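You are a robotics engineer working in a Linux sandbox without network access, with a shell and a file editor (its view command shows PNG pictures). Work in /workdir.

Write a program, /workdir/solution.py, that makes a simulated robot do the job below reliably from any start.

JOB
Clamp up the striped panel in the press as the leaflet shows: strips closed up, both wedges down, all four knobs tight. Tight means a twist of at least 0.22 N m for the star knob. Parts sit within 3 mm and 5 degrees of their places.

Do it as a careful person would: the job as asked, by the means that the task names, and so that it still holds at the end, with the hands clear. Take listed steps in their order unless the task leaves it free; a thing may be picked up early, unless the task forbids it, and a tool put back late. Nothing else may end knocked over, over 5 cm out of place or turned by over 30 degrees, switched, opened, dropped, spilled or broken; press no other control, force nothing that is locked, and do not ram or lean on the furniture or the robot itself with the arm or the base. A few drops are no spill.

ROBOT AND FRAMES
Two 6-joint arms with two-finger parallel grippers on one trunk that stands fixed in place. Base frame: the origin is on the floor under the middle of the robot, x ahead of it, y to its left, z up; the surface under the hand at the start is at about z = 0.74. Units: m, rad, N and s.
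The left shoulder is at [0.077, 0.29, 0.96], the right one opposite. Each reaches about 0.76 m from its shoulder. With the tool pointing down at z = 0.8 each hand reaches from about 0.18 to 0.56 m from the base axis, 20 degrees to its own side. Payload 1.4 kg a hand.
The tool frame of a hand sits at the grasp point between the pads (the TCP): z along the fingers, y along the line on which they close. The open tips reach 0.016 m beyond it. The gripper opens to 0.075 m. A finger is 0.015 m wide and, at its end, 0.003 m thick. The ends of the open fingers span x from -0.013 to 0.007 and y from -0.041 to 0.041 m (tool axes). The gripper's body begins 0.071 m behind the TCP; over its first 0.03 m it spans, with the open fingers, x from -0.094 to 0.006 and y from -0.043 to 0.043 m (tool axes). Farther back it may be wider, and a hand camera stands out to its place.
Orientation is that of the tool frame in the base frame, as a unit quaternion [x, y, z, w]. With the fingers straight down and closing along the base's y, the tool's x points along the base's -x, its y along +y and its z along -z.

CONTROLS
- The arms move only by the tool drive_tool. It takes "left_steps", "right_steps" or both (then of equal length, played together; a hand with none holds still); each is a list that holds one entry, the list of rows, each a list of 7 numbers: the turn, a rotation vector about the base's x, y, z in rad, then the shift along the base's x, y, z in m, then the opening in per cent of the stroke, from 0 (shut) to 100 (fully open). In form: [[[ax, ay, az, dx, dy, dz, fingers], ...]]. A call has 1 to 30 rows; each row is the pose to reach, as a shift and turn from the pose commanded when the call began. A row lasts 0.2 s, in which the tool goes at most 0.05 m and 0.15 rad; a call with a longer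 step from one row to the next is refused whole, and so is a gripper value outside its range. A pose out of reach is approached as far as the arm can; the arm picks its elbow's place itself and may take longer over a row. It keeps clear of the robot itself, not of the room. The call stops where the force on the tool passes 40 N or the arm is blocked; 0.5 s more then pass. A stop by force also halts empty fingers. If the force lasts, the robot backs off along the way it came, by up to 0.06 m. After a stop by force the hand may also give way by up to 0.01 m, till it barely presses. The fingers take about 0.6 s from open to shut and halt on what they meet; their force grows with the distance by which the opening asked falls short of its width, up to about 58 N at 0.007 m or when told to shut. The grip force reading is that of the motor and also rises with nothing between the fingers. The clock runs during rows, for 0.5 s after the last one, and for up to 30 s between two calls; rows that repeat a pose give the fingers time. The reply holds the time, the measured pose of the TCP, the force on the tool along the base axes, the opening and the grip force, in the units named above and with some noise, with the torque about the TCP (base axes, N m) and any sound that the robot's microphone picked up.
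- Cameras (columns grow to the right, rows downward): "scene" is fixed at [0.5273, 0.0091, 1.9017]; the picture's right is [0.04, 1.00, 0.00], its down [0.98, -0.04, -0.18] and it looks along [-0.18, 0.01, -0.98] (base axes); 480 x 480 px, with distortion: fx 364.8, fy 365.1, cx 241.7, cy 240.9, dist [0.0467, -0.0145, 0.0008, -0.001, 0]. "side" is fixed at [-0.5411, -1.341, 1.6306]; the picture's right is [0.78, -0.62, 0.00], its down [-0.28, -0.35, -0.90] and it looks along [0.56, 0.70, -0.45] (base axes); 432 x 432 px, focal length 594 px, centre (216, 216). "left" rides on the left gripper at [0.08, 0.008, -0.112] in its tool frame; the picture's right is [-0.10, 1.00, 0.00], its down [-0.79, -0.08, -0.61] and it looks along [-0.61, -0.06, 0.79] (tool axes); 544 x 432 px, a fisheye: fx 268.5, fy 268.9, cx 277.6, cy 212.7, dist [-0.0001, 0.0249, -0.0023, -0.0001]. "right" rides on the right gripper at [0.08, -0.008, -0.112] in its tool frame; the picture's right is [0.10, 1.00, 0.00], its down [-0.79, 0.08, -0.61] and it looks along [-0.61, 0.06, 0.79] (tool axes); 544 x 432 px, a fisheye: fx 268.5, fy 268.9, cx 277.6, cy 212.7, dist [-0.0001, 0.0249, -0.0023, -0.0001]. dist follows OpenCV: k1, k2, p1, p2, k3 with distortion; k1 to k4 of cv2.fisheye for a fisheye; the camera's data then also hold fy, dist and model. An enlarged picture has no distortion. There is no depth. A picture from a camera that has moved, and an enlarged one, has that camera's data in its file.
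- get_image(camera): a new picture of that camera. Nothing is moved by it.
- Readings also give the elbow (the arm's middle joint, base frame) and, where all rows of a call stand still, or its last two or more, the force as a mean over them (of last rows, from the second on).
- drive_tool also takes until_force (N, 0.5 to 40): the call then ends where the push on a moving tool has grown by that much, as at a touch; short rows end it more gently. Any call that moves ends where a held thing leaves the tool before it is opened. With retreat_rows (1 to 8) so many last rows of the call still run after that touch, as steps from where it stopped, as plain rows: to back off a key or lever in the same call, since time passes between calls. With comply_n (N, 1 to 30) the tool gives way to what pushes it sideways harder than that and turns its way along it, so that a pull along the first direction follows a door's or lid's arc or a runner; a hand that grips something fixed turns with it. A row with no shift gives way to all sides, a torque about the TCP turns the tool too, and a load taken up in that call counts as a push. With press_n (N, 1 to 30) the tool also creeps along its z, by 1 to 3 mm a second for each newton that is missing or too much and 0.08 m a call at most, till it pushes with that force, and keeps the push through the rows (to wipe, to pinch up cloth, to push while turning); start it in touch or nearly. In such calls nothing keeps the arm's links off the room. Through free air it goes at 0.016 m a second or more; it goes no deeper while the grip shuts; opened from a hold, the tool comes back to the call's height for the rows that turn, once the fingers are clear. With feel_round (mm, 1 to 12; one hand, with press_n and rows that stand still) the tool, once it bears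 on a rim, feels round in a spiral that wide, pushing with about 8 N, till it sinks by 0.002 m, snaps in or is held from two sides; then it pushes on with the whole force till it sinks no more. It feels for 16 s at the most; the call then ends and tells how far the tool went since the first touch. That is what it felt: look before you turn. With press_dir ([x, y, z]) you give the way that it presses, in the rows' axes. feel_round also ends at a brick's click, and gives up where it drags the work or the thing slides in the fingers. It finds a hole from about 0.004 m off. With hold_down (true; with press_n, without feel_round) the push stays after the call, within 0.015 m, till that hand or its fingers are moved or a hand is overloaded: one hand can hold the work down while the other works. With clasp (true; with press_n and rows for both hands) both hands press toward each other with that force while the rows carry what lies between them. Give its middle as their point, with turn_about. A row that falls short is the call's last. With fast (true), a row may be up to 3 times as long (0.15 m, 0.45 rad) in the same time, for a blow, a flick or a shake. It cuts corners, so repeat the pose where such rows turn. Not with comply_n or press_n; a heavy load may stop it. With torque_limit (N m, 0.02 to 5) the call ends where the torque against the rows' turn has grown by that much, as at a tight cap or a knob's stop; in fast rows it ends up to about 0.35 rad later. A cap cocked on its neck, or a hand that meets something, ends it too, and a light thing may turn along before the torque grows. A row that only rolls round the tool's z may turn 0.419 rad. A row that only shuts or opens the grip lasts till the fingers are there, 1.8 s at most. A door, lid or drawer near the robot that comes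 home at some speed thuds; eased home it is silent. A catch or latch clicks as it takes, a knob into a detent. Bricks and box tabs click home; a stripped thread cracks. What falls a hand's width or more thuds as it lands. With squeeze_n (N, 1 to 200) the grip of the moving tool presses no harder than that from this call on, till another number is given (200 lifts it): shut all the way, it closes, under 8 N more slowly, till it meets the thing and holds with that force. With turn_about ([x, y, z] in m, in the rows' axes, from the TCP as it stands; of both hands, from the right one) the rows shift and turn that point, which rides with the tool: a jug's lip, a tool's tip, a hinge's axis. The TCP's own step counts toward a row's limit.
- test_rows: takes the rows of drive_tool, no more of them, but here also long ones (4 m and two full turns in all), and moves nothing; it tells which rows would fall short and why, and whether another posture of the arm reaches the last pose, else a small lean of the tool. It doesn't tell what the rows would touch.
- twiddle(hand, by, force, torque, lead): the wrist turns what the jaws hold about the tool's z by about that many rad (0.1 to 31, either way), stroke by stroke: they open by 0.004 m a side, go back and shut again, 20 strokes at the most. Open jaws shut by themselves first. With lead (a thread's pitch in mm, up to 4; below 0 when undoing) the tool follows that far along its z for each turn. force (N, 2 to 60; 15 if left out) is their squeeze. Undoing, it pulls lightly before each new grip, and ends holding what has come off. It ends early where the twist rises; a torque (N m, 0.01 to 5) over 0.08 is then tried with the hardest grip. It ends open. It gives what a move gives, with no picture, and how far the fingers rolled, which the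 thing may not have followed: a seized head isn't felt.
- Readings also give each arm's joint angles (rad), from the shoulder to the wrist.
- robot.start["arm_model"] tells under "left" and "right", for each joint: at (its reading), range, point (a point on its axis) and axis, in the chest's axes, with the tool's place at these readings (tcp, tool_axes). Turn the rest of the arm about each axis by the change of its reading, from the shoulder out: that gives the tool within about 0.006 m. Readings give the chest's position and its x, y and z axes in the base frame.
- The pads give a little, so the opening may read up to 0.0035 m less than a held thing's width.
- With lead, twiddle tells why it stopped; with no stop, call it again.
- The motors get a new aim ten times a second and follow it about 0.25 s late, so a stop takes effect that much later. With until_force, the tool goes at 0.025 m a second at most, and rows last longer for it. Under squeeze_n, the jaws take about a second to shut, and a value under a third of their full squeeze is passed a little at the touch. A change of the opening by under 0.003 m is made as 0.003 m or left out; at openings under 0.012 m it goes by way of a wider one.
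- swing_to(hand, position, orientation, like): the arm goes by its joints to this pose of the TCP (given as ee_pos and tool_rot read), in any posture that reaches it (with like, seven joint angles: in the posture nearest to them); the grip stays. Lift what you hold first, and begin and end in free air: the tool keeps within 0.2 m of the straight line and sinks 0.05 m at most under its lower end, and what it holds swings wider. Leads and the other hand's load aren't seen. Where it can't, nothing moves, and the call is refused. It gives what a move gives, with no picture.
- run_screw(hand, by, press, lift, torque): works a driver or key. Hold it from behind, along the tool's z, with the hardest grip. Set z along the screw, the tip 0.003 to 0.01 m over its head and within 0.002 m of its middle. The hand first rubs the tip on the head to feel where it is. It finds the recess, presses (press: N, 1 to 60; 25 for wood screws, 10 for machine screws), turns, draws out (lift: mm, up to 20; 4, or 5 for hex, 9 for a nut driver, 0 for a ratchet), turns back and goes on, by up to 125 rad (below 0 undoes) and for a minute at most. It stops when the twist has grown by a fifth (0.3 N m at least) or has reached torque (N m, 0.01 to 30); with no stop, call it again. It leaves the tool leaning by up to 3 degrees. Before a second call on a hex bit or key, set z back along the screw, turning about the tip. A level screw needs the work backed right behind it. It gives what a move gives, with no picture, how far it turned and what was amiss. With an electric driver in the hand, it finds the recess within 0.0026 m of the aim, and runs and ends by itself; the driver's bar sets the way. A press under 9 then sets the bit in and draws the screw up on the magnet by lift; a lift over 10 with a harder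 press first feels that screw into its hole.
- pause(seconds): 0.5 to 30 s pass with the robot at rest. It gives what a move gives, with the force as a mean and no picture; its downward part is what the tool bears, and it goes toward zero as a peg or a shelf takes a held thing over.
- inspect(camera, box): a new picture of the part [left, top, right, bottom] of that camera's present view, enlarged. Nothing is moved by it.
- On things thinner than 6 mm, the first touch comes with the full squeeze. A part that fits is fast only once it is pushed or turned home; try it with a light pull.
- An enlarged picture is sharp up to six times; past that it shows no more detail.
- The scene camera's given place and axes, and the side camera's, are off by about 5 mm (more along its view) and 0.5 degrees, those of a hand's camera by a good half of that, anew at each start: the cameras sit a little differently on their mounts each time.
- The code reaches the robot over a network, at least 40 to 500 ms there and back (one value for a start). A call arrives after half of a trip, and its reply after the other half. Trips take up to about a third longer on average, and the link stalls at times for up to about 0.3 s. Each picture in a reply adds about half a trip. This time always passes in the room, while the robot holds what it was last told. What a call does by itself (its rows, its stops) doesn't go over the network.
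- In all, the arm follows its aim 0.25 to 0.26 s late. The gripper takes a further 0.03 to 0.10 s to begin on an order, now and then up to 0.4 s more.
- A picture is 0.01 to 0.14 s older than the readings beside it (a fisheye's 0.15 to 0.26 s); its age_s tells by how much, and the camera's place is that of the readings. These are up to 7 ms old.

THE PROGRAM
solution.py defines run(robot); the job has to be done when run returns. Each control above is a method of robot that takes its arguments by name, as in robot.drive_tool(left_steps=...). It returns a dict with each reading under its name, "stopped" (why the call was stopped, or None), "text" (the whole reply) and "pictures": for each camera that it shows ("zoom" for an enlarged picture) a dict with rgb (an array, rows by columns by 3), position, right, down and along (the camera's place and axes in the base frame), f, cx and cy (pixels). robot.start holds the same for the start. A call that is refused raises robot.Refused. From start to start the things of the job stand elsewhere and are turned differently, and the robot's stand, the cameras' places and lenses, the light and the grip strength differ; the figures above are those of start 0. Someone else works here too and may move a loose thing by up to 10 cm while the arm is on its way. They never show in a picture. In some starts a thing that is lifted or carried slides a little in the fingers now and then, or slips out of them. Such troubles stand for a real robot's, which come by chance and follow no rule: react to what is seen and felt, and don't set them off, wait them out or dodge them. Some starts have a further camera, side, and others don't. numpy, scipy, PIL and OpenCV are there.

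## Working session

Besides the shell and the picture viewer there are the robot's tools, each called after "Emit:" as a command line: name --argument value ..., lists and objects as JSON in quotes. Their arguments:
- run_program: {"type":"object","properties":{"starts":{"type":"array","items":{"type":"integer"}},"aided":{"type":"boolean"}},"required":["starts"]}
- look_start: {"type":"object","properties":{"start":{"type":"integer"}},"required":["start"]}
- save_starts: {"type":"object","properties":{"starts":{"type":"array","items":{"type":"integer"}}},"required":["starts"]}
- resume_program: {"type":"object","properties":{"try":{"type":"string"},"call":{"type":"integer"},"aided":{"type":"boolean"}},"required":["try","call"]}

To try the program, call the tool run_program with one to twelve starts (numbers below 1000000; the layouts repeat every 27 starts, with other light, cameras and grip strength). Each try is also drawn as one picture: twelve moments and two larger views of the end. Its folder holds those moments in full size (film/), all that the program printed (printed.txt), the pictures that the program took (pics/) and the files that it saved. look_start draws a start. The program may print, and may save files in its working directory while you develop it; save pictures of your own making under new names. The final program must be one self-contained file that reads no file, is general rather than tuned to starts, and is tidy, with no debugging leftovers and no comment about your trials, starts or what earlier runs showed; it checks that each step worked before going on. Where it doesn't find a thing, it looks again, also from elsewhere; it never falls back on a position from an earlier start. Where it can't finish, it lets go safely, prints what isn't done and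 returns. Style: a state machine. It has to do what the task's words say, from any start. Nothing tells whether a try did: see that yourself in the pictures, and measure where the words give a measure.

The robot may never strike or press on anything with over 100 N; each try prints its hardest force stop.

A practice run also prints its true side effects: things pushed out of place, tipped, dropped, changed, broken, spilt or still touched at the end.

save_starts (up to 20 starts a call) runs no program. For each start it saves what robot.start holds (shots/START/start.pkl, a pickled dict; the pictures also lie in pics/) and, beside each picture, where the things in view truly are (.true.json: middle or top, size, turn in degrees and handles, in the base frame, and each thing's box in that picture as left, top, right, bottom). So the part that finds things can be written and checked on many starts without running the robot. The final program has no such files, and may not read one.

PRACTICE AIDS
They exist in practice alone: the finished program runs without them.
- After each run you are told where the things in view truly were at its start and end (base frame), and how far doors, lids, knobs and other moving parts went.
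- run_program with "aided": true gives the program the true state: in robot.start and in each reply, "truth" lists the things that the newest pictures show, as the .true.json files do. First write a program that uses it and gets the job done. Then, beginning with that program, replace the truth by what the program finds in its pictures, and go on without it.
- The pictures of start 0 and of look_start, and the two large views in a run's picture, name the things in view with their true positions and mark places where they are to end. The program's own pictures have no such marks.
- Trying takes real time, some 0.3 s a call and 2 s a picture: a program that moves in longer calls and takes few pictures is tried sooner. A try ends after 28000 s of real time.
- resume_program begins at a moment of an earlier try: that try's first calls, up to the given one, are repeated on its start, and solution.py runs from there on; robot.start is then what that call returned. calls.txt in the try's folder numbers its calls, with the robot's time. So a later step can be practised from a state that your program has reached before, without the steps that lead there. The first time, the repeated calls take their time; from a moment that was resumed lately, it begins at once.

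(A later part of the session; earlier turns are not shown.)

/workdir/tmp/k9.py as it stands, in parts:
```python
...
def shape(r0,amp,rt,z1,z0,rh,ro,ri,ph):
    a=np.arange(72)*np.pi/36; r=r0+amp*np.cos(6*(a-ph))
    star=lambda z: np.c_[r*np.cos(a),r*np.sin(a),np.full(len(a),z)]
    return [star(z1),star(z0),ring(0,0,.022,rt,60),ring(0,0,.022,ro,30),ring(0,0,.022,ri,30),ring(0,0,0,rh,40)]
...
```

```bash
cd /workdir; grep -vE "guess|^move|still|^CALL|^look" runs/063_start431/notes.txt | awk '/SET_WEDGE/{f=1} /SET_BAR/{f=0} f' | cut -c1-200; sed -n 1,330p src/f_cell.py
```

```text
STATE SET_WEDGE 303 505.6
FETCH wedge right lean 0.72  cost 0.3514 0 [ 0.66 -0.32  0.74] 0.0 (array([ 0.52, -0.2 ,  0.74]), 0.0)
  pic 64
pick wedge seen off [ 0.18  2.63  0.    0.    0.   12.72] 0.93
gripped wedge 0.029 0.03 off [0.97 0.45 1.32]
  pic 65
  grasp change [ 0.54  0.17 -2.16  4.26 14.76  4.54]
  pic 66
  grasp change [ 0.02 -0.   -0.05 -0.46 -0.55  0.4 ]
FETCH wedge right lean 0.15  cost 0.8567 0 [ 0.52 -0.2   0.74] 0.0 direct
  pic 67
pick wedge seen off [-0.06  0.08  0.    0.   -0.    1.74] 0.98
gripped wedge 0.0288 0.03 off [ 0.54 -0.46  2.32]
  pic 68
  grasp change [  0.2   -0.25  -1.95   7.77 -23.2   -1.23]
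  pic 69
  grasp change [-0.33 -0.05  0.79  1.69 -8.39  0.5 ]
  pic 70
  grasp change [-0.05 -0.05  0.1   0.82  1.52  0.46]
  wedge miss [1.12 0.38 0.  ] [-0.88  4.16  4.39 -0.4 ]
  pic 71
  grasp change [ 0.   -0.   -0.06  0.13 -0.47  0.11]
  wedge miss [-0.99  0.61 -0.  ] [ 0.89 -3.79  2.2   0.22]
  pic 72
  grasp change [ 0.85  0.12 -0.37 -3.05 17.9  -0.03]
  wedge in [-101.06  -99.86   39.51]
  pic 73
SITS wedge [-0.2, -0.5, 0.0, 18.0, -1.6, -0.2]
SITS wedge [-0.2, -0.5, 0.0, 18.0, -1.6, -0.2]
STATE SET_WEDGE 357 582.5
FETCH wedge right lean 0.84  cost 7.9053 0 [ 0.7  -0.08  0.74] 0.0 (array([ 0.37, -0.2 ,  0.74]), 0.0)
  pic 74
pick wedge seen off [   2.87    1.03    0.      0.      0.   3125.62] 0.73
FETCH wedge right lean 0.84  cost 9.1604 0 [ 0.7  -0.08  0.74] 0.0 direct
  pic 75
pick wedge seen off [-2.49 -0.7   0.    0.    0.    7.21] 0.74
gripped wedge 0.029 0.03 off [ 2.14 -0.08  1.48]
  pic 76
  grasp change [  0.91   0.14  -1.23   0.99 -10.1    1.83]
  pic 77
  grasp change [ 0.34 -0.05 -0.29  1.89  4.88 -0.22]
  pic 78
  grasp change [ 0.29 -0.01 -0.26  0.8   5.15  0.08]
  wedge miss [-1.06 -1.78 -0.  ] [ 0.72  7.42 -9.94 -0.16]
  pic 79
  grasp change [ 0.32  0.   -0.24  0.1   6.66  0.19]
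  wedge miss [-0.64  0.69 -0.  ] [ 0.12  4.27 -9.82 -0.22]
  pic 80
  grasp change [ 1.13  0.07 -1.02 -0.15 18.86  1.37]
  wedge in [-99.24 103.27  46.62]
  pic 81
  grasp change [ 0.07  0.02 -0.08 -0.19  1.53  1.12]
  wedge miss [0.67 0.64 0.  ] [-0.02  3.28  0.23  1.3 ]
  pic 82
  grasp change [-0.   -0.01 -0.04  0.86 -0.6   0.65]
  wedge in [-99.97 102.23  47.52]
  pic 83
  grasp change [ 0.02 -0.   -0.06  0.51 -1.3   0.76]
  wedge miss [-1.06 -2.34 -0.  ] [ 2.7   8.54 -3.73  1.27]
  pic 84
  grasp change [ 0.03  0.01 -0.14  0.51 -2.44  0.67]
  wedge miss [1.   1.87 0.  ] [-0.31 -2.42 -0.28  1.08]
  pic 85
  grasp change [-0.01 -0.01 -0.    0.52 -0.64  0.49]
  wedge miss [1.32 0.81 0.  ] [-1.23  2.52  1.97 -2.18]
  pic 86
  grasp change [-0.25 -0.03  0.12  1.01 -7.   -0.03]
  wedge in [-98.45 103.19  44.84]
  pic 87
  grasp change [ 0.26  0.01 -0.25  0.47  3.27  0.57]
  wedge miss [-0.7  0.5 -0. ] [ 1.05  1.55 -7.03 -2.69]
  pic 88
  grasp change [-0.12 -0.02  0.05  0.49 -3.14  0.09]
  wedge in [-98.53 102.01  44.75]
  pic 89
  grasp change [ 0.14  0.   -0.12  0.08  1.85  0.49]
  wedge miss [ 0.01 -0.71  0.  ] [-1.14  1.63 -4.3  -0.97]
  pic 90
  grasp change [-0.17 -0.04  0.07  1.25 -4.4  -0.19]
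  wedge in [-98.43 100.98  43.07]
  retry wedge 0.4737 0.2106
  pic 91
SITS wedge [-0.3, 0.1, 0.0, 23.3, -1.4, -2.1]
SITS wedge [-0.3, 0.1, 0.0, 23.3, -1.4, -2.1]
STATE DRIVE_WEDGES 448 677.6
TRUTH  st[88,0,41] st[60,-1,41] st[37,-1,41] st[10,-1,41] st[-17,-1,41] st[-40,0,41] st[-68,0,41] we[-96,101,57] we[-100,-100,56]
  pic 92
  pic 93
  tap -1.0 -> 7.3574 [-100.03  -99.83]
  pic 94
  tap 1.0 -> 6.6699 [-99.97 -99.89]
  retry wedge 0.5172 0.2314
  pic 95
  tap 3.0 -> 5.1345 [-99.76 -99.71]
  retry wedge 0.5301 0.2586
  pic 96
  tap 4.5403 -> 2.9572 [-99.41 -99.56]
  retry wedge 0.3977 0.2031
  pic 97
TROUBLE the wedge is not where it was expected
STATE RECOVER 478 716.2
STATE SURVEY 480 716.2
SURVEY [('press', 0), ('leaflet', 0), ('bar', 1.8), ('bar', 1.8), ('knob', 1.8), ('knob', 1.7), ('knob', 1.7), ('knob', 1.5), ('stranger', 0), ('stranger', 0)]
MISSING [] 
STATE DRIVE_WEDGES 491 724.0
TRUTH  st[89,0,41] st[61,0,41] st[38,0,41] st[11,-1,41] st[-16,-1,41] st[-39,0,41] st[-67,0,41] we[-96,101,55] we[-99,-100,49]
  retry wedge 0.4 0.205
  pic 98
TROUBLE the wedge is not where it was expected
STATE RECOVER 496 738.3
STATE SURVEY 498 738.3
SURVEY [('press', 0), ('leaflet', 0), ('bar', 1.8), ('bar', 1.8), ('knob', 1.8), ('knob', 1.8), ('knob', 1.7), ('knob', 1.6), ('stranger', 0), ('stranger', 0)]
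MISSING [] 
STATE DRIVE_WEDGES 509 745.8
TRUTH  st[89,0,41] st[61,0,41] st[38,0,41] st[11,-1,41] st[-16,-1,41] st[-39,0,41] st[-67,0,41] we[-96,101,55] we[-99,-100,49]
  retry wedge 0.3889 0.2075
  pic 99
TROUBLE the wedge is not where it was expected
STATE RECOVER 514 759.9
STATE SURVEY 516 759.9
SURVEY [('press', 0), ('leaflet', 0), ('bar', 1.8), ('bar', 1.8), ('knob', 1.8), ('knob', 1.7), ('knob', 1.7), ('knob', 1.5), ('stranger', 0), ('stranger', 0)]
MISSING [] 
STATE DRIVE_WEDGES 527 767.3
TRUTH  st[89,0,41] st[61,0,41] st[38,0,41] st[11,-1,41] st[-16,-1,41] st[-39,0,41] st[-67,0,41] we[-96,101,55] we[-99,-100,49]
  retry wedge 0.4867 0.2744
  pic 100
  retry wedge 0.3125 0.1566
  pic 101
  tap -1.0 -> 6.5833 [-100.08  101.63]
  retry wedge 0.4722 0.2222
  pic 102
  tap 0.975 -> 5.8041 [-100.01  101.66]
  retry wedge 0.5294 0.2317
  pic 103
  tap 2.7162 -> 3.9471 [-99.78 101.48]
  pic 104
  pic 105
  tap -1.0 -> 2.8199 [-99.4  -99.47]
  pic 106
  tap -0.154 -> 2.4383 [-99.34 -99.44]
  retry wedge 0.4337 0.1306
  pic 107
  tap 0.5775 -> 2.4061 [-99.54 -99.41]
  retry wedge 0.5125 0.1878
  pic 108
  tap 1.2993 -> 2.1894 [-99.48 -99.63]
  pic 109
  tap 1.9993 -> -0.0431 [-99.15 -99.46]
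  retry wedge 0.5 0.1975
  pic 110
  retry wedge 0.3855 0.1773
  pic 111
  tap -1.0 -> 1.3829 [-99.54 101.2 ]
  retry wedge 0.4608 0.2282
  pic 112
  tap -0.65 -> 3.4942 [-99.86 101.32]
  retry wedge 0.4167 0.1936
  pic 113
  tap 0.3983 -> 0.3455 [-99.48 101.17]


# ---------------------------------------------------------------- picking and carrying

PAD = np.array([0, 0, 0.008])
LEANS = (0.15, 0.3, 0.0, 0.45, -0.15, 0.6, 0.72, -0.3, 0.84, 0.93, 0.99, 1.05, 1.11, 1.15, 1.19, 1.22)
BACK_LEANS = (-0.45, -0.6)
TILTS = (0, 0.14, -0.14, 0.28, -0.28, 0.42, -0.42)
KNOB_WIDTH, PINCH, EMPTY = 0.035, 0.023, 0.012
MEASURED = {"press", *WEIGHT}
SLIP = loose([0.002, 0.0005, 0.002], [0.02, 0.04, 0.012])
# How much wider than the thing the fingers open, the gap that the hand keeps from all else, and what that costs.
TAKING = [(0.016, 0.003, 0), (0.011, 0.0025, 2.5), (0.008, 0.0012, 4)]
BRUSHING = [(0.008, -0.0006, 8), (0.008, -0.002, 30)]
LEAVING = [(0.007, 0.002, 0), (0.003, 0.001, 2)]
# By how much a new grip has to be handier at the goal for it to be worth setting the thing down on the way.
DETOUR = 4
CLOSE = [190, 90, 370, 270]
# How a long part may lie on top of another thing: its turn, and the height of its lowest point.
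ASLANT = [(0 * X, STRIP_HEIGHT)] + [(way * turn, 0) for turn in (0.45 * X, 0.07 * Y, 0.15 * Y, 0.25 * Y) for way in (1, -1)]
# A long part that is rolled this far off its edge falls flat.
TIPPING = 0.87


def likeness(kind, rest):
    """How many turns about the vertical leave the part alike."""
    return 1 if rest.tilt > 0 else {"knob": 24, "wedge": 1, "wide ash": 1}.get(kind, 2)


def pad_pose(point, heading, lean):
    """The tool's pose that puts the middle of the fingertips at the point."""
    R = tool_axes(heading, lean)
    return Pose(point - R @ PAD, R)


class Grip:
    """A way to hold a thing in that rest: the tool's poses in its frame, one for each turn that leaves the thing alike.

    A rough grip serves only to bring the thing to a handier spot.
    """

    def __init__(self, kind, rest, point, heading, lean, cost, rough=False):
        self.tools = [rest.inv @ turn @ pad_pose(np.array(point), heading, lean) for turn in all_round((0, 0, 0), [Pose()], likeness(kind, rest))]
        self.cost, self.rough = cost + 0.5 * (LEANS + BACK_LEANS).index(lean), rough
        self.lean = lean  #D
        self.width = KNOB_WIDTH if kind == "knob" and rest.tilt == 0 else np.ptp(SHAPES[kind].corners @ self.tools[0].R[:, 1])


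def upright_grips(kind):
    def short(by, heading, height):
        return -by * np.cos(heading), -by * np.sin(heading), height

    if kind == "knob":
        holds = [((0, 0, 0.0145), 0, 0), (short(0.003, 0, 0.017), 0, 10, True), (short(0.006, 0, 0.018), 0, 20, True)]
    elif kind == "wedge":
        holds = [((0, 0, 0.042), k * np.pi / 2, 9 * (k % 2)) for k in range(4)]
        holds += [(short(by, heading, height), heading, cost + 20 * abs(wrap(heading, np.pi / 2)), True) for heading in np.arange(64) * np.pi / 32
                  for by, height, cost in ((0, 0.043, 12), (0.004, 0.043, 16), (0.008, 0.044, 20), (0, 0.048, 28), (0.006, 0.048, 30), (0.009, 0.049, 36))]
    else:
        end, headings = SHAPES[kind].high[0], (0, np.pi)[:3 - likeness(kind, Pose())]
        holds = [(short(end - by, heading, 0.012), heading, cost) for heading in headings for by, cost in ((0.087, 0), (0.069, 1.5), (0.051, 4))]
        holds += [(short(by * end, heading, height), heading, 10 + 8 * abs(by) + cost, True)
                  for heading in headings for by in (0.9, 0.75, 0, -0.3, -0.6, -0.75, -0.9) for height, cost in ((0.012, 0), (0.018, 8))]
    return [Grip(kind, Pose(), point, heading, lean, *terms) for point, heading, *terms in holds for lean in LEANS]


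def edge_grips(kind, rest):
    """A long part on its edge is held by its top, which leaves room to lean it over."""
    end, top = SHAPES[kind].high[:2] * [1, 2]
    return [Grip(kind, rest, (by * end, 0, top - 0.003), heading, lean, 8 * by ** 2 + 10 * rough, rough)
            for heading in (0, np.pi) for by in np.arange(-3, 4) * 0.3 for lean in LEANS[:8] for rough in (False, True)]


def toppled_grips(kind, rest):
    """A grip is rough unless its jaws close along the line that the part has tipped over and its lean allows tipping it back."""
    grips = [Grip(kind, rest, (0, 0, height), way * np.pi / 2, lean, 5, True) for way, lean, height in product((1, -1), LEANS, (0.014, 0.019))]
    for cost, height in enumerate((0.0155,) if kind == "knob" else (0.039, 0.0225, 0.006)):
        point = rest(height * Z)
        for way, lean, above in product((1, -1), LEANS + BACK_LEANS, (0, 0.004)):
            rough = not min(BACK_LEANS) <= lean + way * min(rest.tilt, np.pi / 2) <= max(LEANS)
            grips.append(Grip(kind, rest, (*point[:2], max(point[2], 0.012) + above), np.arccos(way), lean, cost + 500 * above, rough))
    return grips


def grips_for(kind, rest):
    grips = upright_grips(kind) if rest.tilt == 0 else toppled_grips(kind, rest) if kind in TOPPLED else edge_grips(kind, rest)
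    return sorted(grips, key=lambda grip: grip.cost)


GRIPS = {kind: {rest: grips_for(kind, rest) for rest in RESTS[kind]} for kind in WEIGHT}


class Hold:
    """A grip as a hand can apply it to a thing at one pose: the tool's pose on the thing, and the one it comes in with."""

    def __init__(self, hand, grip, pose, tool, taking, opening, cost):
        self.hand, self.grip, self.pose, self.tool, self.taking, self.opening = hand, grip, pose, tool, taking, opening
        self.cost, self.total = cost, cost + grip.cost


class Cell:
    """The bench with what is known to be on it, and the two hands that work there."""

    def __init__(self, robot):
        self.robot = robot
        self.hands = [Hand(robot, name) for name in SIDE]
        self.survey, self.things, self.press, self.wary = Survey(robot), [], None, True

    def lying_about(self):
        return [thing for thing in self.things if all(thing is not hand.held for hand in self.hands)]

    # ---- looking through a hand

    def look(self, hand, doubts=None, zoom=None, strict=True):
        """Match a picture from the hand to the things; correct their places, the grasp and the arm's errors.

        The things named in the doubts, and the held one, are searched for more widely if they fit poorly.
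        A picture that fits poorly as a whole corrects nothing; in a strict look the held thing has to be seen.
        """
        hand.settle()
        views = [hand.picture()] + ([hand.picture(zoom)] if zoom else [])
        camera, spread = hand.camera_spread()
        tool, doubts = hand.tool, dict(doubts or {})
        items = {thing: Item(thing.shape, thing.pose, doubts.get(thing, thing.doubt), measured=thing.kind in MEASURED)
                 for thing in self.lying_about() if np.linalg.norm(thing.middle - camera.p) < 0.28 + thing.shape.radius}
        if hand.held:
            pose = tool @ hand.grasp
            slip = np.block([[tool.R, skew(tool(PAD) - pose.p) @ tool.R], [np.zeros((3, 3)), tool.R]])
            doubts[hand.held] = slip @ hand.slip
            items[hand.held] = Item(hand.held.shape, pose, doubts[hand.held], rides=True)
        fingers = Item(hand_shape(hand.width), tool, rides=True, measured=False)
        match = Match(views, camera, spread, [*items.values(), fingers]).search()
        for thing, doubt in doubts.items():
            if items[thing].seen > 10:
                self.reconsider(match, thing, items[thing], doubt)
        note("look", hand.name, "agree", match.agree, "cam", camera.twist_to(match.camera) * 1e3, [(t.kind, round(i.seen), round(float(i.agree), 2), round(float(i.firm), 2)) for t, i in items.items() if i.seen > 10])  #D
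        DEV.show(match)  #D
        fits = sum(item.seen * (item.agree - 0.45) for item in items.values() if not item.rides and item.seen > 10) >= 0
        if fits:
            hand.learn(match)
        for thing, item in items.items():
            item.found = item.seen > 10 and item.agree > 0.45 and (fits or item.rides)
            if item.found and item.rides:
                note("  grasp change", hand.grasp.twist_to(tool.inv @ item.pose) * 1e3)  #D
                hand.grasp = tool.inv @ item.pose
            elif item.found and (thing in doubts or not thing.settled):
                thing.pose, thing.sighted = item.pose, thing.sighted or item.seen > 50
        if hand.held and (hand.width < EMPTY or strict and not (fits and items[hand.held].found)):
            raise Trouble(f"the {hand.held.kind} is not seen in the fingers")
        return match, items

    def reconsider(self, match, thing, item, doubt):
        """Try other poses for a thing that fits poorly or may have fallen: farther off, in another rest, or aslant."""
        margin = 0.03 if thing.toppled else 0.12
        if thing.kind in TOPPLED and not thing.examined:
            if thing.kind == "wedge" and not thing.toppled:
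                match.retry(item, [item.pose @ Pose.flat(0, 0, 0, k * np.pi / 2) for k in (1, 2, 3)], doubt * 0.5)
            if thing.toppled or item.quality < 0.6:
                note("  any rest", thing.kind, item.agree, item.firm)  #D
                match.retry(item, all_round(thing.place, RESTS[thing.kind]), lying(0.004, 0.25), margin)
        if item.agree < 0.55 or item.firm < 0.25 and not (item.rides and thing.kind == "wedge"):
            note("  retry", thing.kind, item.agree, item.firm)  #D
            widest = doubt[:, np.linalg.norm(doubt[:3], axis=0).argmax()]
            match.retry(item, [item.start.nudged(k * widest) for k in (0, -2, 2)], doubt * (5 if item.rides else 2))
        if thing.kind not in TOPPLED and not item.rides and np.abs(self.press.pose.inv(thing.middle)[:2]).max() > 0.1:
            level = Pose.flat(*thing.middle[:2], BENCH, thing.pose.yaw)
            if thing.toppled or item.quality < 0.6:
                note("  on edge?", thing.kind, item.agree, item.firm)  #D
                match.retry(item, [level @ rest for rest in RESTS[thing.kind]], lying(0.005, 0.02), margin)
                note("   ->", item.agree, item.firm, item.pose.tilt)  #D
            if item.quality < 0.55:
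                spread = np.kron(np.eye(2), level.R) @ loose(0.004, [0.15, 0.03, 0.02])
                match.retry(item, [level @ grounded(thing.shape, rot(turn)).shifted(up * Z) for turn, up in ASLANT], spread, 0.15)
                note("   aslant ->", item.agree, item.firm, level.twist_to(item.pose) * 1e3)  #D

    def measure(self, hand, thing, doubt, zoom=None):
        """Look for the thing through the hand and correct its pose."""
        match, items = self.look(hand, {thing: doubt}, zoom)
        thing.misses = 0 if items[thing].found else thing.misses + 1
        if thing.misses:
            raise Trouble(f"the {thing.kind} is not where it was expected")
        return match, items

    def view(self, place, height):
        """Bring a hand with open fingers to where its camera looks down on the place; gives that hand, if one can."""
        for lean, back in ((0.15, 0), (0.45, 0.02), (0.72, 0.05), (0.93, 0.08), (1.05, 0.12)):
            for hand, aside in product(sorted(self.hands, key=lambda hand: -hand.side * place[1]), (0, 0.4, -0.4)):
                heading = bearing(hand.side, place) + aside
                tool = pad_pose(place + height * Z - back * rot(heading * Z)[:, 0], heading, lean)
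                if self.reaches(hand, tool) and self.clearance(tool, STROKE) > 0.015:
                    hand.opening = STROKE
                    self.travel(hand, tool)
                    return hand
        return None

    def sight(self, thing, doubt):
        """Examine a thing from above, where nothing hides it."""
        hand = self.view(thing.place, 0.11)
        if hand is None:
            thing.misses += 1
            raise Trouble(f"no hand can look at a {thing.kind}")
        self.measure(hand, thing, lying(doubt, 0.003 / thing.shape.radius), hand.box_round(thing.middle, 150))
        thing.examined = True

    def search(self, kind, near):
        """Look over the bench through the hands, from that point outward, for a part that the scene camera misses."""
        shape, places = SHAPES[kind], self.press.pose(np.array([[x, y, 0] for x in (-0.1, 0.1) for y in np.arange(-0.48, 0.5, 0.16)]))
        for place in sorted(places, key=lambda place: np.linalg.norm(place - near)):
            hand = self.view(place, 0.17)
            if hand is None:
                continue
            match, items = self.look(hand)
            rivals, known = [], [thing for thing in self.things if thing.kind != "stranger"]
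            covers = [items[thing] for thing in known if thing in items] + match.items[-1:]
            for level in (0, RUNNER_TOP, PANEL_TOP):
                points = place + grid(0.13, 0.1, 0.003) + level * Z
                inside, borne = (np.any([thing.holds(points + h * Z) for thing in known], 0) for h in (0.005, -0.005))
                shifts = points[~inside & (borne | (level == 0))] - place
                for rest in RESTS[kind] if len(shifts) else ():
                    pose = sweep(match.views[0], match.camera, shape, all_round(place, [rest], int(1000 * shape.radius)), shifts)
                    for slide in [0] if kind in TOPPLED else np.arange(-4, 5) * 0.01:
                        rivals.append(Item(shape, pose @ Pose(slide * X), lying(0.003, 0.003 / shape.radius)))
                        others = [Item(item.shape, item.frame @ item.local, measured=False) for item in covers]
                        Match(match.views, match.camera, FIXED, [rivals[-1]] + others).search(2, 480)
                        rivals[-1].quality > 0.5 and note("  search", level, round(rest.tilt, 1), rivals[-1].pose.p * 1e3, rivals[-1].seen, rivals[-1].agree, rivals[-1].firm)  #D
            rivals = [item for item in rivals if all(thing.gap(shape, item.pose, 0.01) > 0.003 for thing in known if thing.kind == "leaflet")]
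            best = max(rivals, key=lambda item: item.quality * min(item.seen / 40, 1), default=None)
            if best and best.seen > 25 and best.agree > 0.7 and best.quality > 0.55 and self.confirm(Thing(kind, best.pose)):
                return
        raise Trouble(f"a {kind} is not to be found")

    def confirm(self, thing):
        """Count the thing among the known ones, in place of any stranger there, if a second look shows it too."""
        before = self.things
        self.things = [other for other in before if other.kind != "stranger" or not other.holds(thing.pose(thing.shape.skin)).any()] + [thing]
        try:
            self.sight(thing, 0.003)
        except Trouble:
            self.things = before
        return thing in self.things

    # ---- keeping clear

    @staticmethod
    def bodies(tool, width, held, grasp):
        return [(hand_shape(round(width, 3)), tool)] + ([(held.shape, tool @ grasp)] if held else [])

    def clearance(self, tool, width, held=None, grasp=None, ignore=(), beyond=0.02):
        """The least gap from the hand, and from what it holds, to the bench and the things on it."""
        bodies = self.bodies(tool, width, held, grasp)
        things = [thing for thing in self.lying_about() if thing is not held and thing not in ignore]
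        gaps = [thing.gap(shape, pose, beyond) for shape, pose in bodies for thing in things]
        return min([beyond] + gaps + [pose(shape.corners)[:, 2].min() - BENCH for shape, pose in bodies])

    def raised(self, hand, pose, height):
        """The pose lifted by the height, and drawn toward the shoulder if the arm needs that."""
        inward = unit((shoulder(hand.side) - pose.p) * [1, 1, 0])
        for back in (0, 0.1, 0.3, 0.6, 1.0):
            above = pose.shifted(height * (Z + back * inward))
            if hand.solve(above, -0.02) is not None:
                return above
        return None

    def route(self, hand, goal):
        """Joint angles up, across and down to the goal: well clear of everything, but for its two ends."""
        start, width = hand.tool, hand.width if hand.held else hand.opening

        def gaps(q):
            return self.clearance(hand.tool_at(q), width, hand.held, hand.grasp), hand.trunk_gap(q, hand.held, hand.grasp)

        def safe(q):
            tool = hand.tool_at(q)
            away = min(np.linalg.norm((tool.p - end.p)[:2]) + 0.1 * np.linalg.norm(end.twist_to(tool)[3:]) for end in (start, goal))
            lowest = min(pose(shape.corners)[:, 2].min() for shape, pose in self.bodies(tool, width, hand.held, hand.grasp))
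            gap, trunk = gaps(q)
            return gap >= min(0.018, needed + 0.15 * away) and trunk >= needed and lowest - BENCH >= min(0.052, away)

        needed = min(0.012, 0.7 * min(gaps(hand.solve(goal, -0.04))))
        least = min(0.001, min(gaps(hand.q)) - 0.001)
        for height in (0, 0.03, 0.06, 0.09, 0.12, 0.16, 0.2, 0.25):
            level = min(start.p[2], goal.p[2]) + height
            over_start = self.raised(hand, start, max(level - start.p[2], 0))
            over_goal = self.raised(hand, goal, max(level - goal.p[2], 0.012))
            if over_start is None or over_goal is None:
                continue
            up, down = hand.line(start, [over_start], 0.025), hand.line(over_goal, [goal], 0.012)
            if up is None or down is None:
                continue
            a, b = up[-1], hand.solve(over_goal, -0.04)
            n = int(max(np.abs(b - a).max() / 0.11, np.linalg.norm(over_goal.p - over_start.p) / 0.03)) + 1
            across = [a + (b - a) * k / (2 * n) for k in range(2 * n + 1)]
            if all(map(safe, across)) and all(min(gaps(q)) > least for q in up[1:] + down):
                return up + across[2::2] + down
        raise Trouble(f"no clear way for the {hand.name} arm")

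    def travel(self, hand, goal):
        for other in self.hands:
            if other is not hand:
                self.retire(other)
        if hand.solve(goal, -0.04) is None:
            raise Trouble(f"the {hand.name} arm cannot reach")
        hand.follow(self.route(hand, goal))
        if np.linalg.norm(hand.tool.p - goal.p) > 0.015:
            note("ANCHOR")  #D
            hand.anchor(forward(hand.side, hand.aim))

    def rise(self, hand, height, **options):
        above = self.raised(hand, hand.tool, height)
        if above is not None and height > 0:
            hand.move(above, **{"step": 0.012, **options})

    def retire(self, hand):
        """Lift the hand clear of everything and park it."""
        if not hand.parked:
            try:
                hand.follow(self.route(hand, hand.tool_at(inverse(hand.side, hand.rest))))
            except Trouble:
                self.rise(hand, BENCH + 0.17 - hand.tool.p[2], step=0.03)
            hand.park()

    # ---- grasping

    def reaches(self, hand, tool):
        """Whether the hand can come straight down to this pose."""
        low = hand.solve(tool, 0.02)
        high = None if low is None else hand.solve(tool.shifted(0.035 * Z), 0.0)
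        return high is not None and min(hand.trunk_gap(low), hand.trunk_gap(high)) > 0.004

    def find_hold(self, hand, thing, pose, grip, taking):
        """The handiest way for the hand to take the thing at that pose with this grip, or to leave it there."""
```

```bash
cd /workdir; sed -n 330,588p src/f_cell.py; sed -n 228,245p src/a_base.py
```

```text
        """The handiest way for the hand to take the thing at that pose with this grip, or to leave it there."""
        fits = LEAVING if not taking else TAKING + BRUSHING if grip.rough else TAKING
        for tilt in TILTS[:7 if grip.rough else 5] if taking and thing.kind not in TOPPLED else (0,):
            tilted = [tool.nudged(np.r_[0.014 * abs(tilt) * Z, tilt * np.cross(tool.R[:, 1], Z)], tool(PAD)) for tool in grip.tools]
            rooms = [joint_room(hand.solve(pose @ tool)) for tool in tilted]
            for k in np.argsort(rooms)[::-1]:
                tool = pose @ tilted[k]
                if rooms[k] > 0.02 and self.reaches(hand, tool):
                    for spare, margin, cost in fits:
                        if all(self.clearance(tool.shifted(h * Z), grip.width + spare, ignore=[thing], beyond=0.004) > margin for h in (0, 0.02)):
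                            bend = hand.solve(tool)[2]
                            stretch = max(1.2 - bend, 0) * (2 if taking else 10) + 15 * max(STRETCHED - bend, 0)
                            cost += 40 * abs(tilt) + 12 * max(0.3 - rooms[k], 0) + stretch
                            return Hold(hand, grip, pose, grip.tools[k], tilted[k], grip.width + spare, cost)
        return None

    def best_holds(self, thing, most=12):
        holds = []
        for grip, hand in product(GRIPS[thing.kind][thing.rest], self.hands):
            if len(holds) == most and grip.cost + 1 > holds[-1].total:
                break
            if hold := self.find_hold(hand, thing, thing.pose, grip, True):
                holds = sorted(holds + [hold], key=lambda hold: hold.total)[:most]
        return holds

    def plan(self, things, goals):
        """The next carry (thing, hold, hold at its end) toward one of the goals: straight there, or to a spot for a new grip."""
        grips = GRIPS[things[0].kind][things[0].rest]
        ends = [end for hand in self.hands for grip in grips if not grip.rough
                and (end := next(filter(None, (self.find_hold(hand, things[0], goal, grip, False) for goal in goals)), None))]

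        def best(thing, pose, ends):
            """The cheapest (cost, hold, end) that takes the thing at the pose with the hand and grip of one of the ends."""
            found = (np.inf, None, None)
            for end in sorted(ends, key=lambda end: end.total):
                if end.total < found[0] and (hold := self.find_hold(end.hand, thing, pose, end.grip, True)):
                    found = min(found, (end.total + hold.cost, hold, end), key=lambda e: e[0])
            return found

        (_, hold, end), thing = min(((best(thing, thing.pose, ends), thing) for thing in things), key=lambda e: e[0][0])
        handy = DETOUR + min((other.total for other in ends), default=0)
        if hold and end.total < handy:
            return thing, hold, end
        options = [(hold.cost + 2 * (end.total - DETOUR), 0, thing, hold, end)] if hold else []
        for thing in things:
            holds, found = self.best_holds(thing), 0
            for spot in self.free_spots(thing, thing.rest) if holds else ():
                first = next(((hold, end) for hold in holds if (end := self.find_hold(hold.hand, thing, spot, hold.grip, False))), None)
                onward = best(thing, spot, ends)[0] if first else np.inf
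                if onward < np.inf:
                    hold, end = first
                    cost = hold.total + end.cost + 2 * onward + 10 * np.linalg.norm(spot.p - thing.pose.p)
                    options.append((cost, len(options), thing, hold, end))
                    if (found := found + (onward < handy)) == 6:
                        break
        return min(options)[2:] if options else None

    def free_spots(self, thing, rest):
        """Poses in that rest on the bench: the roomy ones, nearest first, and then tight ones where the thing is now."""
        others = [other for other in self.lying_about() if other is not thing]
        places = sorted((np.array([x, y, BENCH]) for x in np.arange(0.27, 0.63, 0.05) for y in np.arange(-0.45, 0.46, 0.05)),
                        key=lambda place: np.linalg.norm(place - thing.pose.p) + 0.7 * np.linalg.norm(place - self.press.pose.p))
        yaws = np.arange(0, 2 * np.pi / likeness(thing.kind, rest) - 0.01, np.pi / 4)
        here = Pose.flat(*thing.middle[:2], BENCH, (thing.pose @ thing.rest.inv).yaw)
        shifts = sorted(product(np.arange(-3, 4) * 0.05, np.arange(-4, 5) * 0.012, [0]), key=np.linalg.norm)
        for level, room in [(Pose.flat(*place, yaw), 0.025) for place in places for yaw in yaws] + [(here @ Pose(d), 0.008) for d in shifts]:
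            spot = level @ rest
            corners = spot(thing.shape.corners)
            if (depth_in(corners, self.survey.mat).min() > 0.02 and corners[:, 0].min() > 0.2
                    and all(other.gap(thing.shape, spot, room) >= room for other in others)):
                yield spot

    def pick(self, thing, hold):
        """Look at the thing from just above and take it; false if it lies otherwise than the hold was planned for."""
        hand, planned, rest, blind = hold.hand, thing.pose, thing.rest, hold.grip.rough and thing.kind in TOPPLED
        hand.opening = hold.opening
        self.travel(hand, (planned @ hold.taking).shifted(0.035 * Z))
        _, items = self.look(hand) if blind else self.measure(hand, thing, lying(0.003, 0.002 / thing.shape.radius))
        thing.examined = True
        if thing.rest is not rest:
            return False
        if thing.kind == "knob" and not thing.toppled:
            back = Pose(R=thing.pose.R.T @ planned.R)
            hold.tool, hold.taking, planned = back @ hold.tool, back @ hold.taking, planned @ back.inv
        note("pick", thing.kind, "seen off", planned.twist_to(thing.pose) * 1e3, round(items[thing].quality, 2))  #D
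        tool = thing.pose @ hold.taking
        for other, item in items.items():
            odd = item.quality < 0.48 if other is thing and not blind else item.seen > 60 and item.agree < 0.25
            if self.wary and odd and other.gap(hand_shape(hand.width), tool, 0.08) < 0.08:
                self.wary = False
                raise Trouble(f"a {other.kind} has been moved")
        change, reached = planned.twist_to(thing.pose), all(hand.solve(tool.shifted(h * Z), -0.01) is not None for h in (0, 0.02))
        if np.linalg.norm(change[:3]) > 0.005 or np.linalg.norm(change[3:]) > 0.3 or not reached:
            return False
        hand.move(tool.shifted(0.02 * Z), tool.shifted(0.008 * Z))
        hand.arrive(tool, tool.shifted(0.008 * Z))
        hand.set_opening(0)
        note("gripped", thing.kind, hand.width, hold.grip.width, "off", tool.inv(hand.tool.p) * 1e3)  #D
        if abs(hand.width - hold.grip.width + 0.0015) > (0.012 if hold.grip.rough or thing.toppled else 0.0035):
            raise Trouble(f"the fingers missed the {thing.kind}")
        grasp = hand.tool.inv @ thing.pose
        hand.held, hand.grasp = thing, Pose(grasp.p * [1, 0, 1] + hold.tool.inv.p * Y, hold.tool.inv.R)
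        hand.slip = np.c_[SLIP, np.r_[0, 0, 0, 0.2 * hold.tool.R[2]]] if blind or thing.kind == "knob" else SLIP
        self.wary, thing.settled = True, False
        self.rise(hand, 0.025)
        if self.look(hand, zoom=CLOSE if thing.kind in TOPPLED else None, strict=False)[1][thing].agree > 0.7:
            hand.slip = 0.4 * hand.slip
        return True

    def release(self, hand, spare=0.010):
        hand.held.pose = hand.tool @ hand.grasp
        hand.held = None
        hand.set_opening(hand.width + spare)

    def hover(self, hand, pose, zoom=None):
        """Bring the held thing to the pose and see how it lies in the fingers; go on until the two agree."""
        thing = hand.held
        for _ in range(4):
            self.travel(hand, pose @ hand.grasp.inv)
            if not self.look(hand, zoom=zoom, strict=False)[1][thing].found:
                self.rise(hand, 0.02)
                self.look(hand, zoom=zoom)
            elif np.linalg.norm((hand.tool @ hand.grasp)(thing.shape.corners) - pose(thing.shape.corners), axis=1).max() < 0.008:
                return
        raise Trouble(f"the {thing.kind} does not come to lie over its place")

    def set_down(self, hand, spot):
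        """Set the held thing on the bench; from under one that leans there, the lower finger is drawn out sideways."""
        def level(pose):
            return spot.nudged(spot.twist_to(pose) * [1, 1, 0, 0, 0, 1])

        thing = hand.held
        self.travel(hand, spot.shifted(0.015 * Z) @ hand.grasp.inv)
        self.look(hand, zoom=CLOSE if thing.kind in TOPPLED else None, strict=False)
        aim = level(hand.tool @ hand.grasp)
        hand.move(*[aim.shifted(h * Z) @ hand.grasp.inv for h in (0.008, -0.001)], step=0.004, learn=0)
        self.release(hand, 0.02 if thing.kind in TOPPLED else 0.01)
        thing.pose, thing.sighted, thing.examined = level(thing.pose), False, False
        if thing.kind not in TOPPLED and (spot @ thing.rest.inv).tilt > 0.5:
            hand.move(hand.tool.shifted(0.022 * spot.R[:, 1]), step=0.005, learn=0)
            thing.pose, thing.groove_known = Pose.flat(*(thing.middle + 0.008 * spot.R[:, 1])[:2], BENCH, thing.pose.yaw), False
        self.rise(hand, 0.035)

    def put_aside(self, hand):
        """Stand the held thing on the nearest free spot that the hand can reach with it."""
        thing = hand.held
        thing.pose = hand.tool @ hand.grasp
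        for spot in self.free_spots(thing, thing.rest):
            for place in (spot @ turn for turn in all_round((0, 0, 0), [Pose()], likeness(thing.kind, thing.rest))):
                tool = place @ hand.grasp.inv
                if hand.solve(tool, 0.15) is not None and self.reaches(hand, tool) and self.clearance(tool.shifted(0.005 * Z), hand.width + 0.012) > 0.002:
                    return self.set_down(hand, place)
        drop = next(h for h in np.arange(0, 0.5, 0.002) if self.clearance(hand.tool.shifted(-h * Z), hand.width, thing, hand.grasp) < 0.001)
        hand.move(hand.tool.shifted(-drop * Z), learn=0)
        self.release(hand)

    def find_groove(self, strip):
        """Look at a long side of a wide ash strip, and turn its frame so that the groove lies at -y."""
        along = np.arange(-0.11, 0.11, 0.002)
        for offset, side in ((0.15, 1), (0.15, -1), (0.09, 1), (0.09, -1), (0.22, 1), (0.22, -1)):
            face = np.array([[(x, side * strip.shape.high[1], z) for x in along] for z in (0.0035, 0.0075, 0.009, 0.0105, 0.0148)])
            point = strip.pose((0, side * offset, 0.075))
            stands = ((hand, pad_pose(point + 0.03 * unit((point - shoulder(hand.side)) * [1, 1, 0]), heading, lean))
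                      for lean in (0.15, 0.45, 0.72) for hand in sorted(self.hands, key=lambda hand: -hand.side * point[1])
                      for heading in wrap(strip.pose.yaw, np.pi) + np.array([0, np.pi]))
            hand, tool = next(((hand, tool) for hand, tool in stands
                               if self.reaches(hand, tool) and self.clearance(tool, STROKE) > 0.015), (None, None))
            if hand is None:
                continue
            hand.opening = STROKE
            self.travel(hand, tool)
            match, items = self.measure(hand, strip, lying(0.003, 0.02), hand.box_round(strip.middle, 200))
            if strip.toppled:
                return
            shade = match.brightness(items[strip].local(face))
            shade = shade[:, ~np.isnan(shade).any(0)]
            note("GROOVE", side, offset, shade.shape[1], np.median(shade, 1) if shade.size else None, np.degrees(strip.pose.yaw), strip.pose.p)  #D
            if shade.shape[1] > 30:
                groove = np.median(shade[1:4].min(0) / shade[[0, 4]].mean(0))
                note("  ratio", groove)  #D
                if not 0.85 < groove < 0.9:
                    if (groove < 0.85) == (side > 0):
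                        strip.pose = strip.pose @ Pose.flat(0, 0, 0, np.pi)
                    strip.groove_known = True
                    return
        raise Trouble("the groove of a wide ash strip cannot be seen")

    def draw_in(self, knob):
        """With the hand on its side, pinch the near rim of a knob that stands too far off for a grip, and draw it nearer."""
        hand = min(self.hands, key=lambda hand: np.linalg.norm(knob.pose.p - shoulder(hand.side)))

        def pinch(aside, lean, roll):
            """The tool's pose with its lower finger under the star, and the level way in which it points."""
            heading = bearing(hand.side, knob.pose.p) + aside
            R, ahead = tool_axes(heading, lean) @ rot(roll * Z), rot(heading * Z)[:, 0]
            return Pose(knob.pose(0.016 * Z) - 0.008 * ahead - 0.016 * R[:, 2], R), ahead

        def fits(tool, ahead):
            way = [tool.shifted(-back * ahead) for back in (0, 0.03, 0.06, 0.09)]
            return all(self.reaches(hand, tool) and self.clearance(tool, PINCH, ignore=[knob]) > 0.001 for tool in way)

        stand = next((stand for stand in product((0, 0.2, -0.2, 0.4, -0.4), (1.2, 1.1), (np.pi / 2, -np.pi / 2)) if fits(*pinch(*stand))), None)
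        if stand is None:
            raise Trouble("a knob is out of reach")
        (tool, ahead), hand.opening = pinch(*stand), PINCH
        note("DRAW", stand, hand.solve(tool))  #D
        self.travel(hand, tool.shifted(0.015 * Z - 0.03 * ahead))
        for above in (0.004, 0.001):
            self.measure(hand, knob, lying(0.002, 0.1), hand.box_round(knob.middle, 180))
            tool, ahead = pinch(*stand)
            hand.move(tool.shifted(above * Z - 0.018 * ahead), step=0.004)
        hand.arrive(tool, tool.shifted(above * Z - 0.018 * ahead))
        hand.set_opening(0)
        note("pinched", hand.width, tool.inv(hand.tool.p) * 1e3)  #D
        self.look(hand, zoom=CLOSE)  #D
        if hand.width > 0.005:
            hand.move(tool.shifted(0.006 * Z - 0.01 * ahead), tool.shifted(0.006 * Z - 0.055 * ahead), tool.shifted(-0.06 * ahead), learn=0)
            knob.pose = knob.pose.shifted(-0.06 * ahead)
        hand.set_opening(PINCH)
        self.look(hand, zoom=CLOSE)  #D
        hand.move(hand.tool.shifted(0.002 * Z - 0.03 * ahead))
        knob.sighted = knob.examined = False
        self.sight(knob, 0.005)

    def next_carry(self, things, goal):
        """A carry toward the goal for one of the things, or else one that helps a toppled thing up."""
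        standing = [thing for thing in things if not thing.toppled]
        carry = self.plan(standing, [goal]) if standing else None
        thing = next((thing for thing in things if thing.toppled), None)
        if carry or thing is None:
            return carry
        turns = [-min(thing.rest.tilt, np.pi / 2) * Y] if thing.kind in TOPPLED else [TIPPING * X, -TIPPING * X]
        return self.plan([thing], [spot for turn in turns for spot in self.free_spots(thing, grounded(thing.shape, rot(turn) @ thing.rest.R))])

    def fetch(self, things, goal):
        """Take one of the things so that it can go to the goal; gives the hand and the thing's pose there."""
        for _ in range(12):
            for thing in things:
                if thing.kind == "wide ash" and not thing.groove_known and not thing.toppled:
                    self.find_groove(thing)
            carry = self.next_carry(things, goal)
            thing, hold, end = carry or (things[0], None, None)
            if not thing.examined and (carry is None or hold.grip.rough or thing.toppled):
                self.sight(thing, 0.003)
            elif carry is None and thing.kind == "knob" and not thing.toppled:
                self.draw_in(thing)
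            elif carry is None:
                break
            else:
                note("FETCH", thing.kind, hold.hand.name, "lean", hold.grip.lean, "rough" * hold.grip.rough, "cost", hold.cost, end.cost, thing.pose.p, round(thing.rest.tilt, 1), "direct" if end.pose is goal else (end.pose.p, round(end.pose.tilt, 1)))  #D
                if self.pick(thing, hold):
                    hand, there, things = hold.hand, end.pose @ end.tool @ hold.tool.inv, [thing]
                    if hand.solve(there @ hand.grasp.inv, -0.04) is None:
                        self.put_aside(hand)
                    elif end.pose is goal:
                        return hand, there
                    else:
                        self.set_down(hand, there)
        raise Trouble(f"no way to bring a {things[0].kind} to its place")


def bar_shape():
    holes = [loop_samples(ring(e * STUD_X, 0, 0.02001, 0.005, 14)) for e in (-1, 1)]
    return Shape([box(-0.136, 0.136, -0.013, 0.013, 0, 0.020)], holes)


def wedge_shape():
    """The upright face looks along +x, the sloping one along -x."""
    body = box(-0.0135, 0.0135, -0.015, 0.015, 0, 0.045)
    body[[0, 2], 0] = -0.0065
    return Shape([body], step=0.002)


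def knob_shape():
    """A lobe points along x."""
    a = np.arange(42) * np.pi / 21
    r = 0.0175 + 0.0013 * np.cos(6 * a)
```

```bash
cd /workdir; python - <<'E'
import cv2,numpy as np
def g(d,ns,out):
    ims=[cv2.imread(f'runs/{d}/m{n:03d}.jpg') for n in ns]
    print([i.shape for i in ims])
    W=max(i.shape[1] for i in ims)
    ims=[cv2.resize(i,(1400,int(i.shape[0]*1400/W))) if i.shape[1]==W else cv2.copyMakeBorder(cv2.resize(i,None,fx=1400/W,fy=1400/W),0,0,0,1400-int(round(i.shape[1]*1400/W)),0) for i in ims]
    cv2.imwrite(out,np.vstack(ims))
g('063_start426',[65,66,77],'tmp/o1.png')
g('063_start431',[74,75,78],'tmp/o2.png')
E
```

```text
[(648, 816, 3), (648, 816, 3), (648, 816, 3)]
[(648, 816, 3), (648, 816, 3), (816, 1632, 3)]
```

```bash
cd /workdir; python - <<'E'
import cv2,numpy as np
a=[cv2.imread(f'runs/{d}/m{n:03d}.jpg')[:648,:816] for d,n in (('063_start426',65),('063_start426',66),('063_start426',77),('063_start431',74))]
cv2.imwrite('tmp/o1.png',np.vstack([np.hstack(a[:2]),np.hstack(a[2:])]))
E
```

```text
(no output)
```

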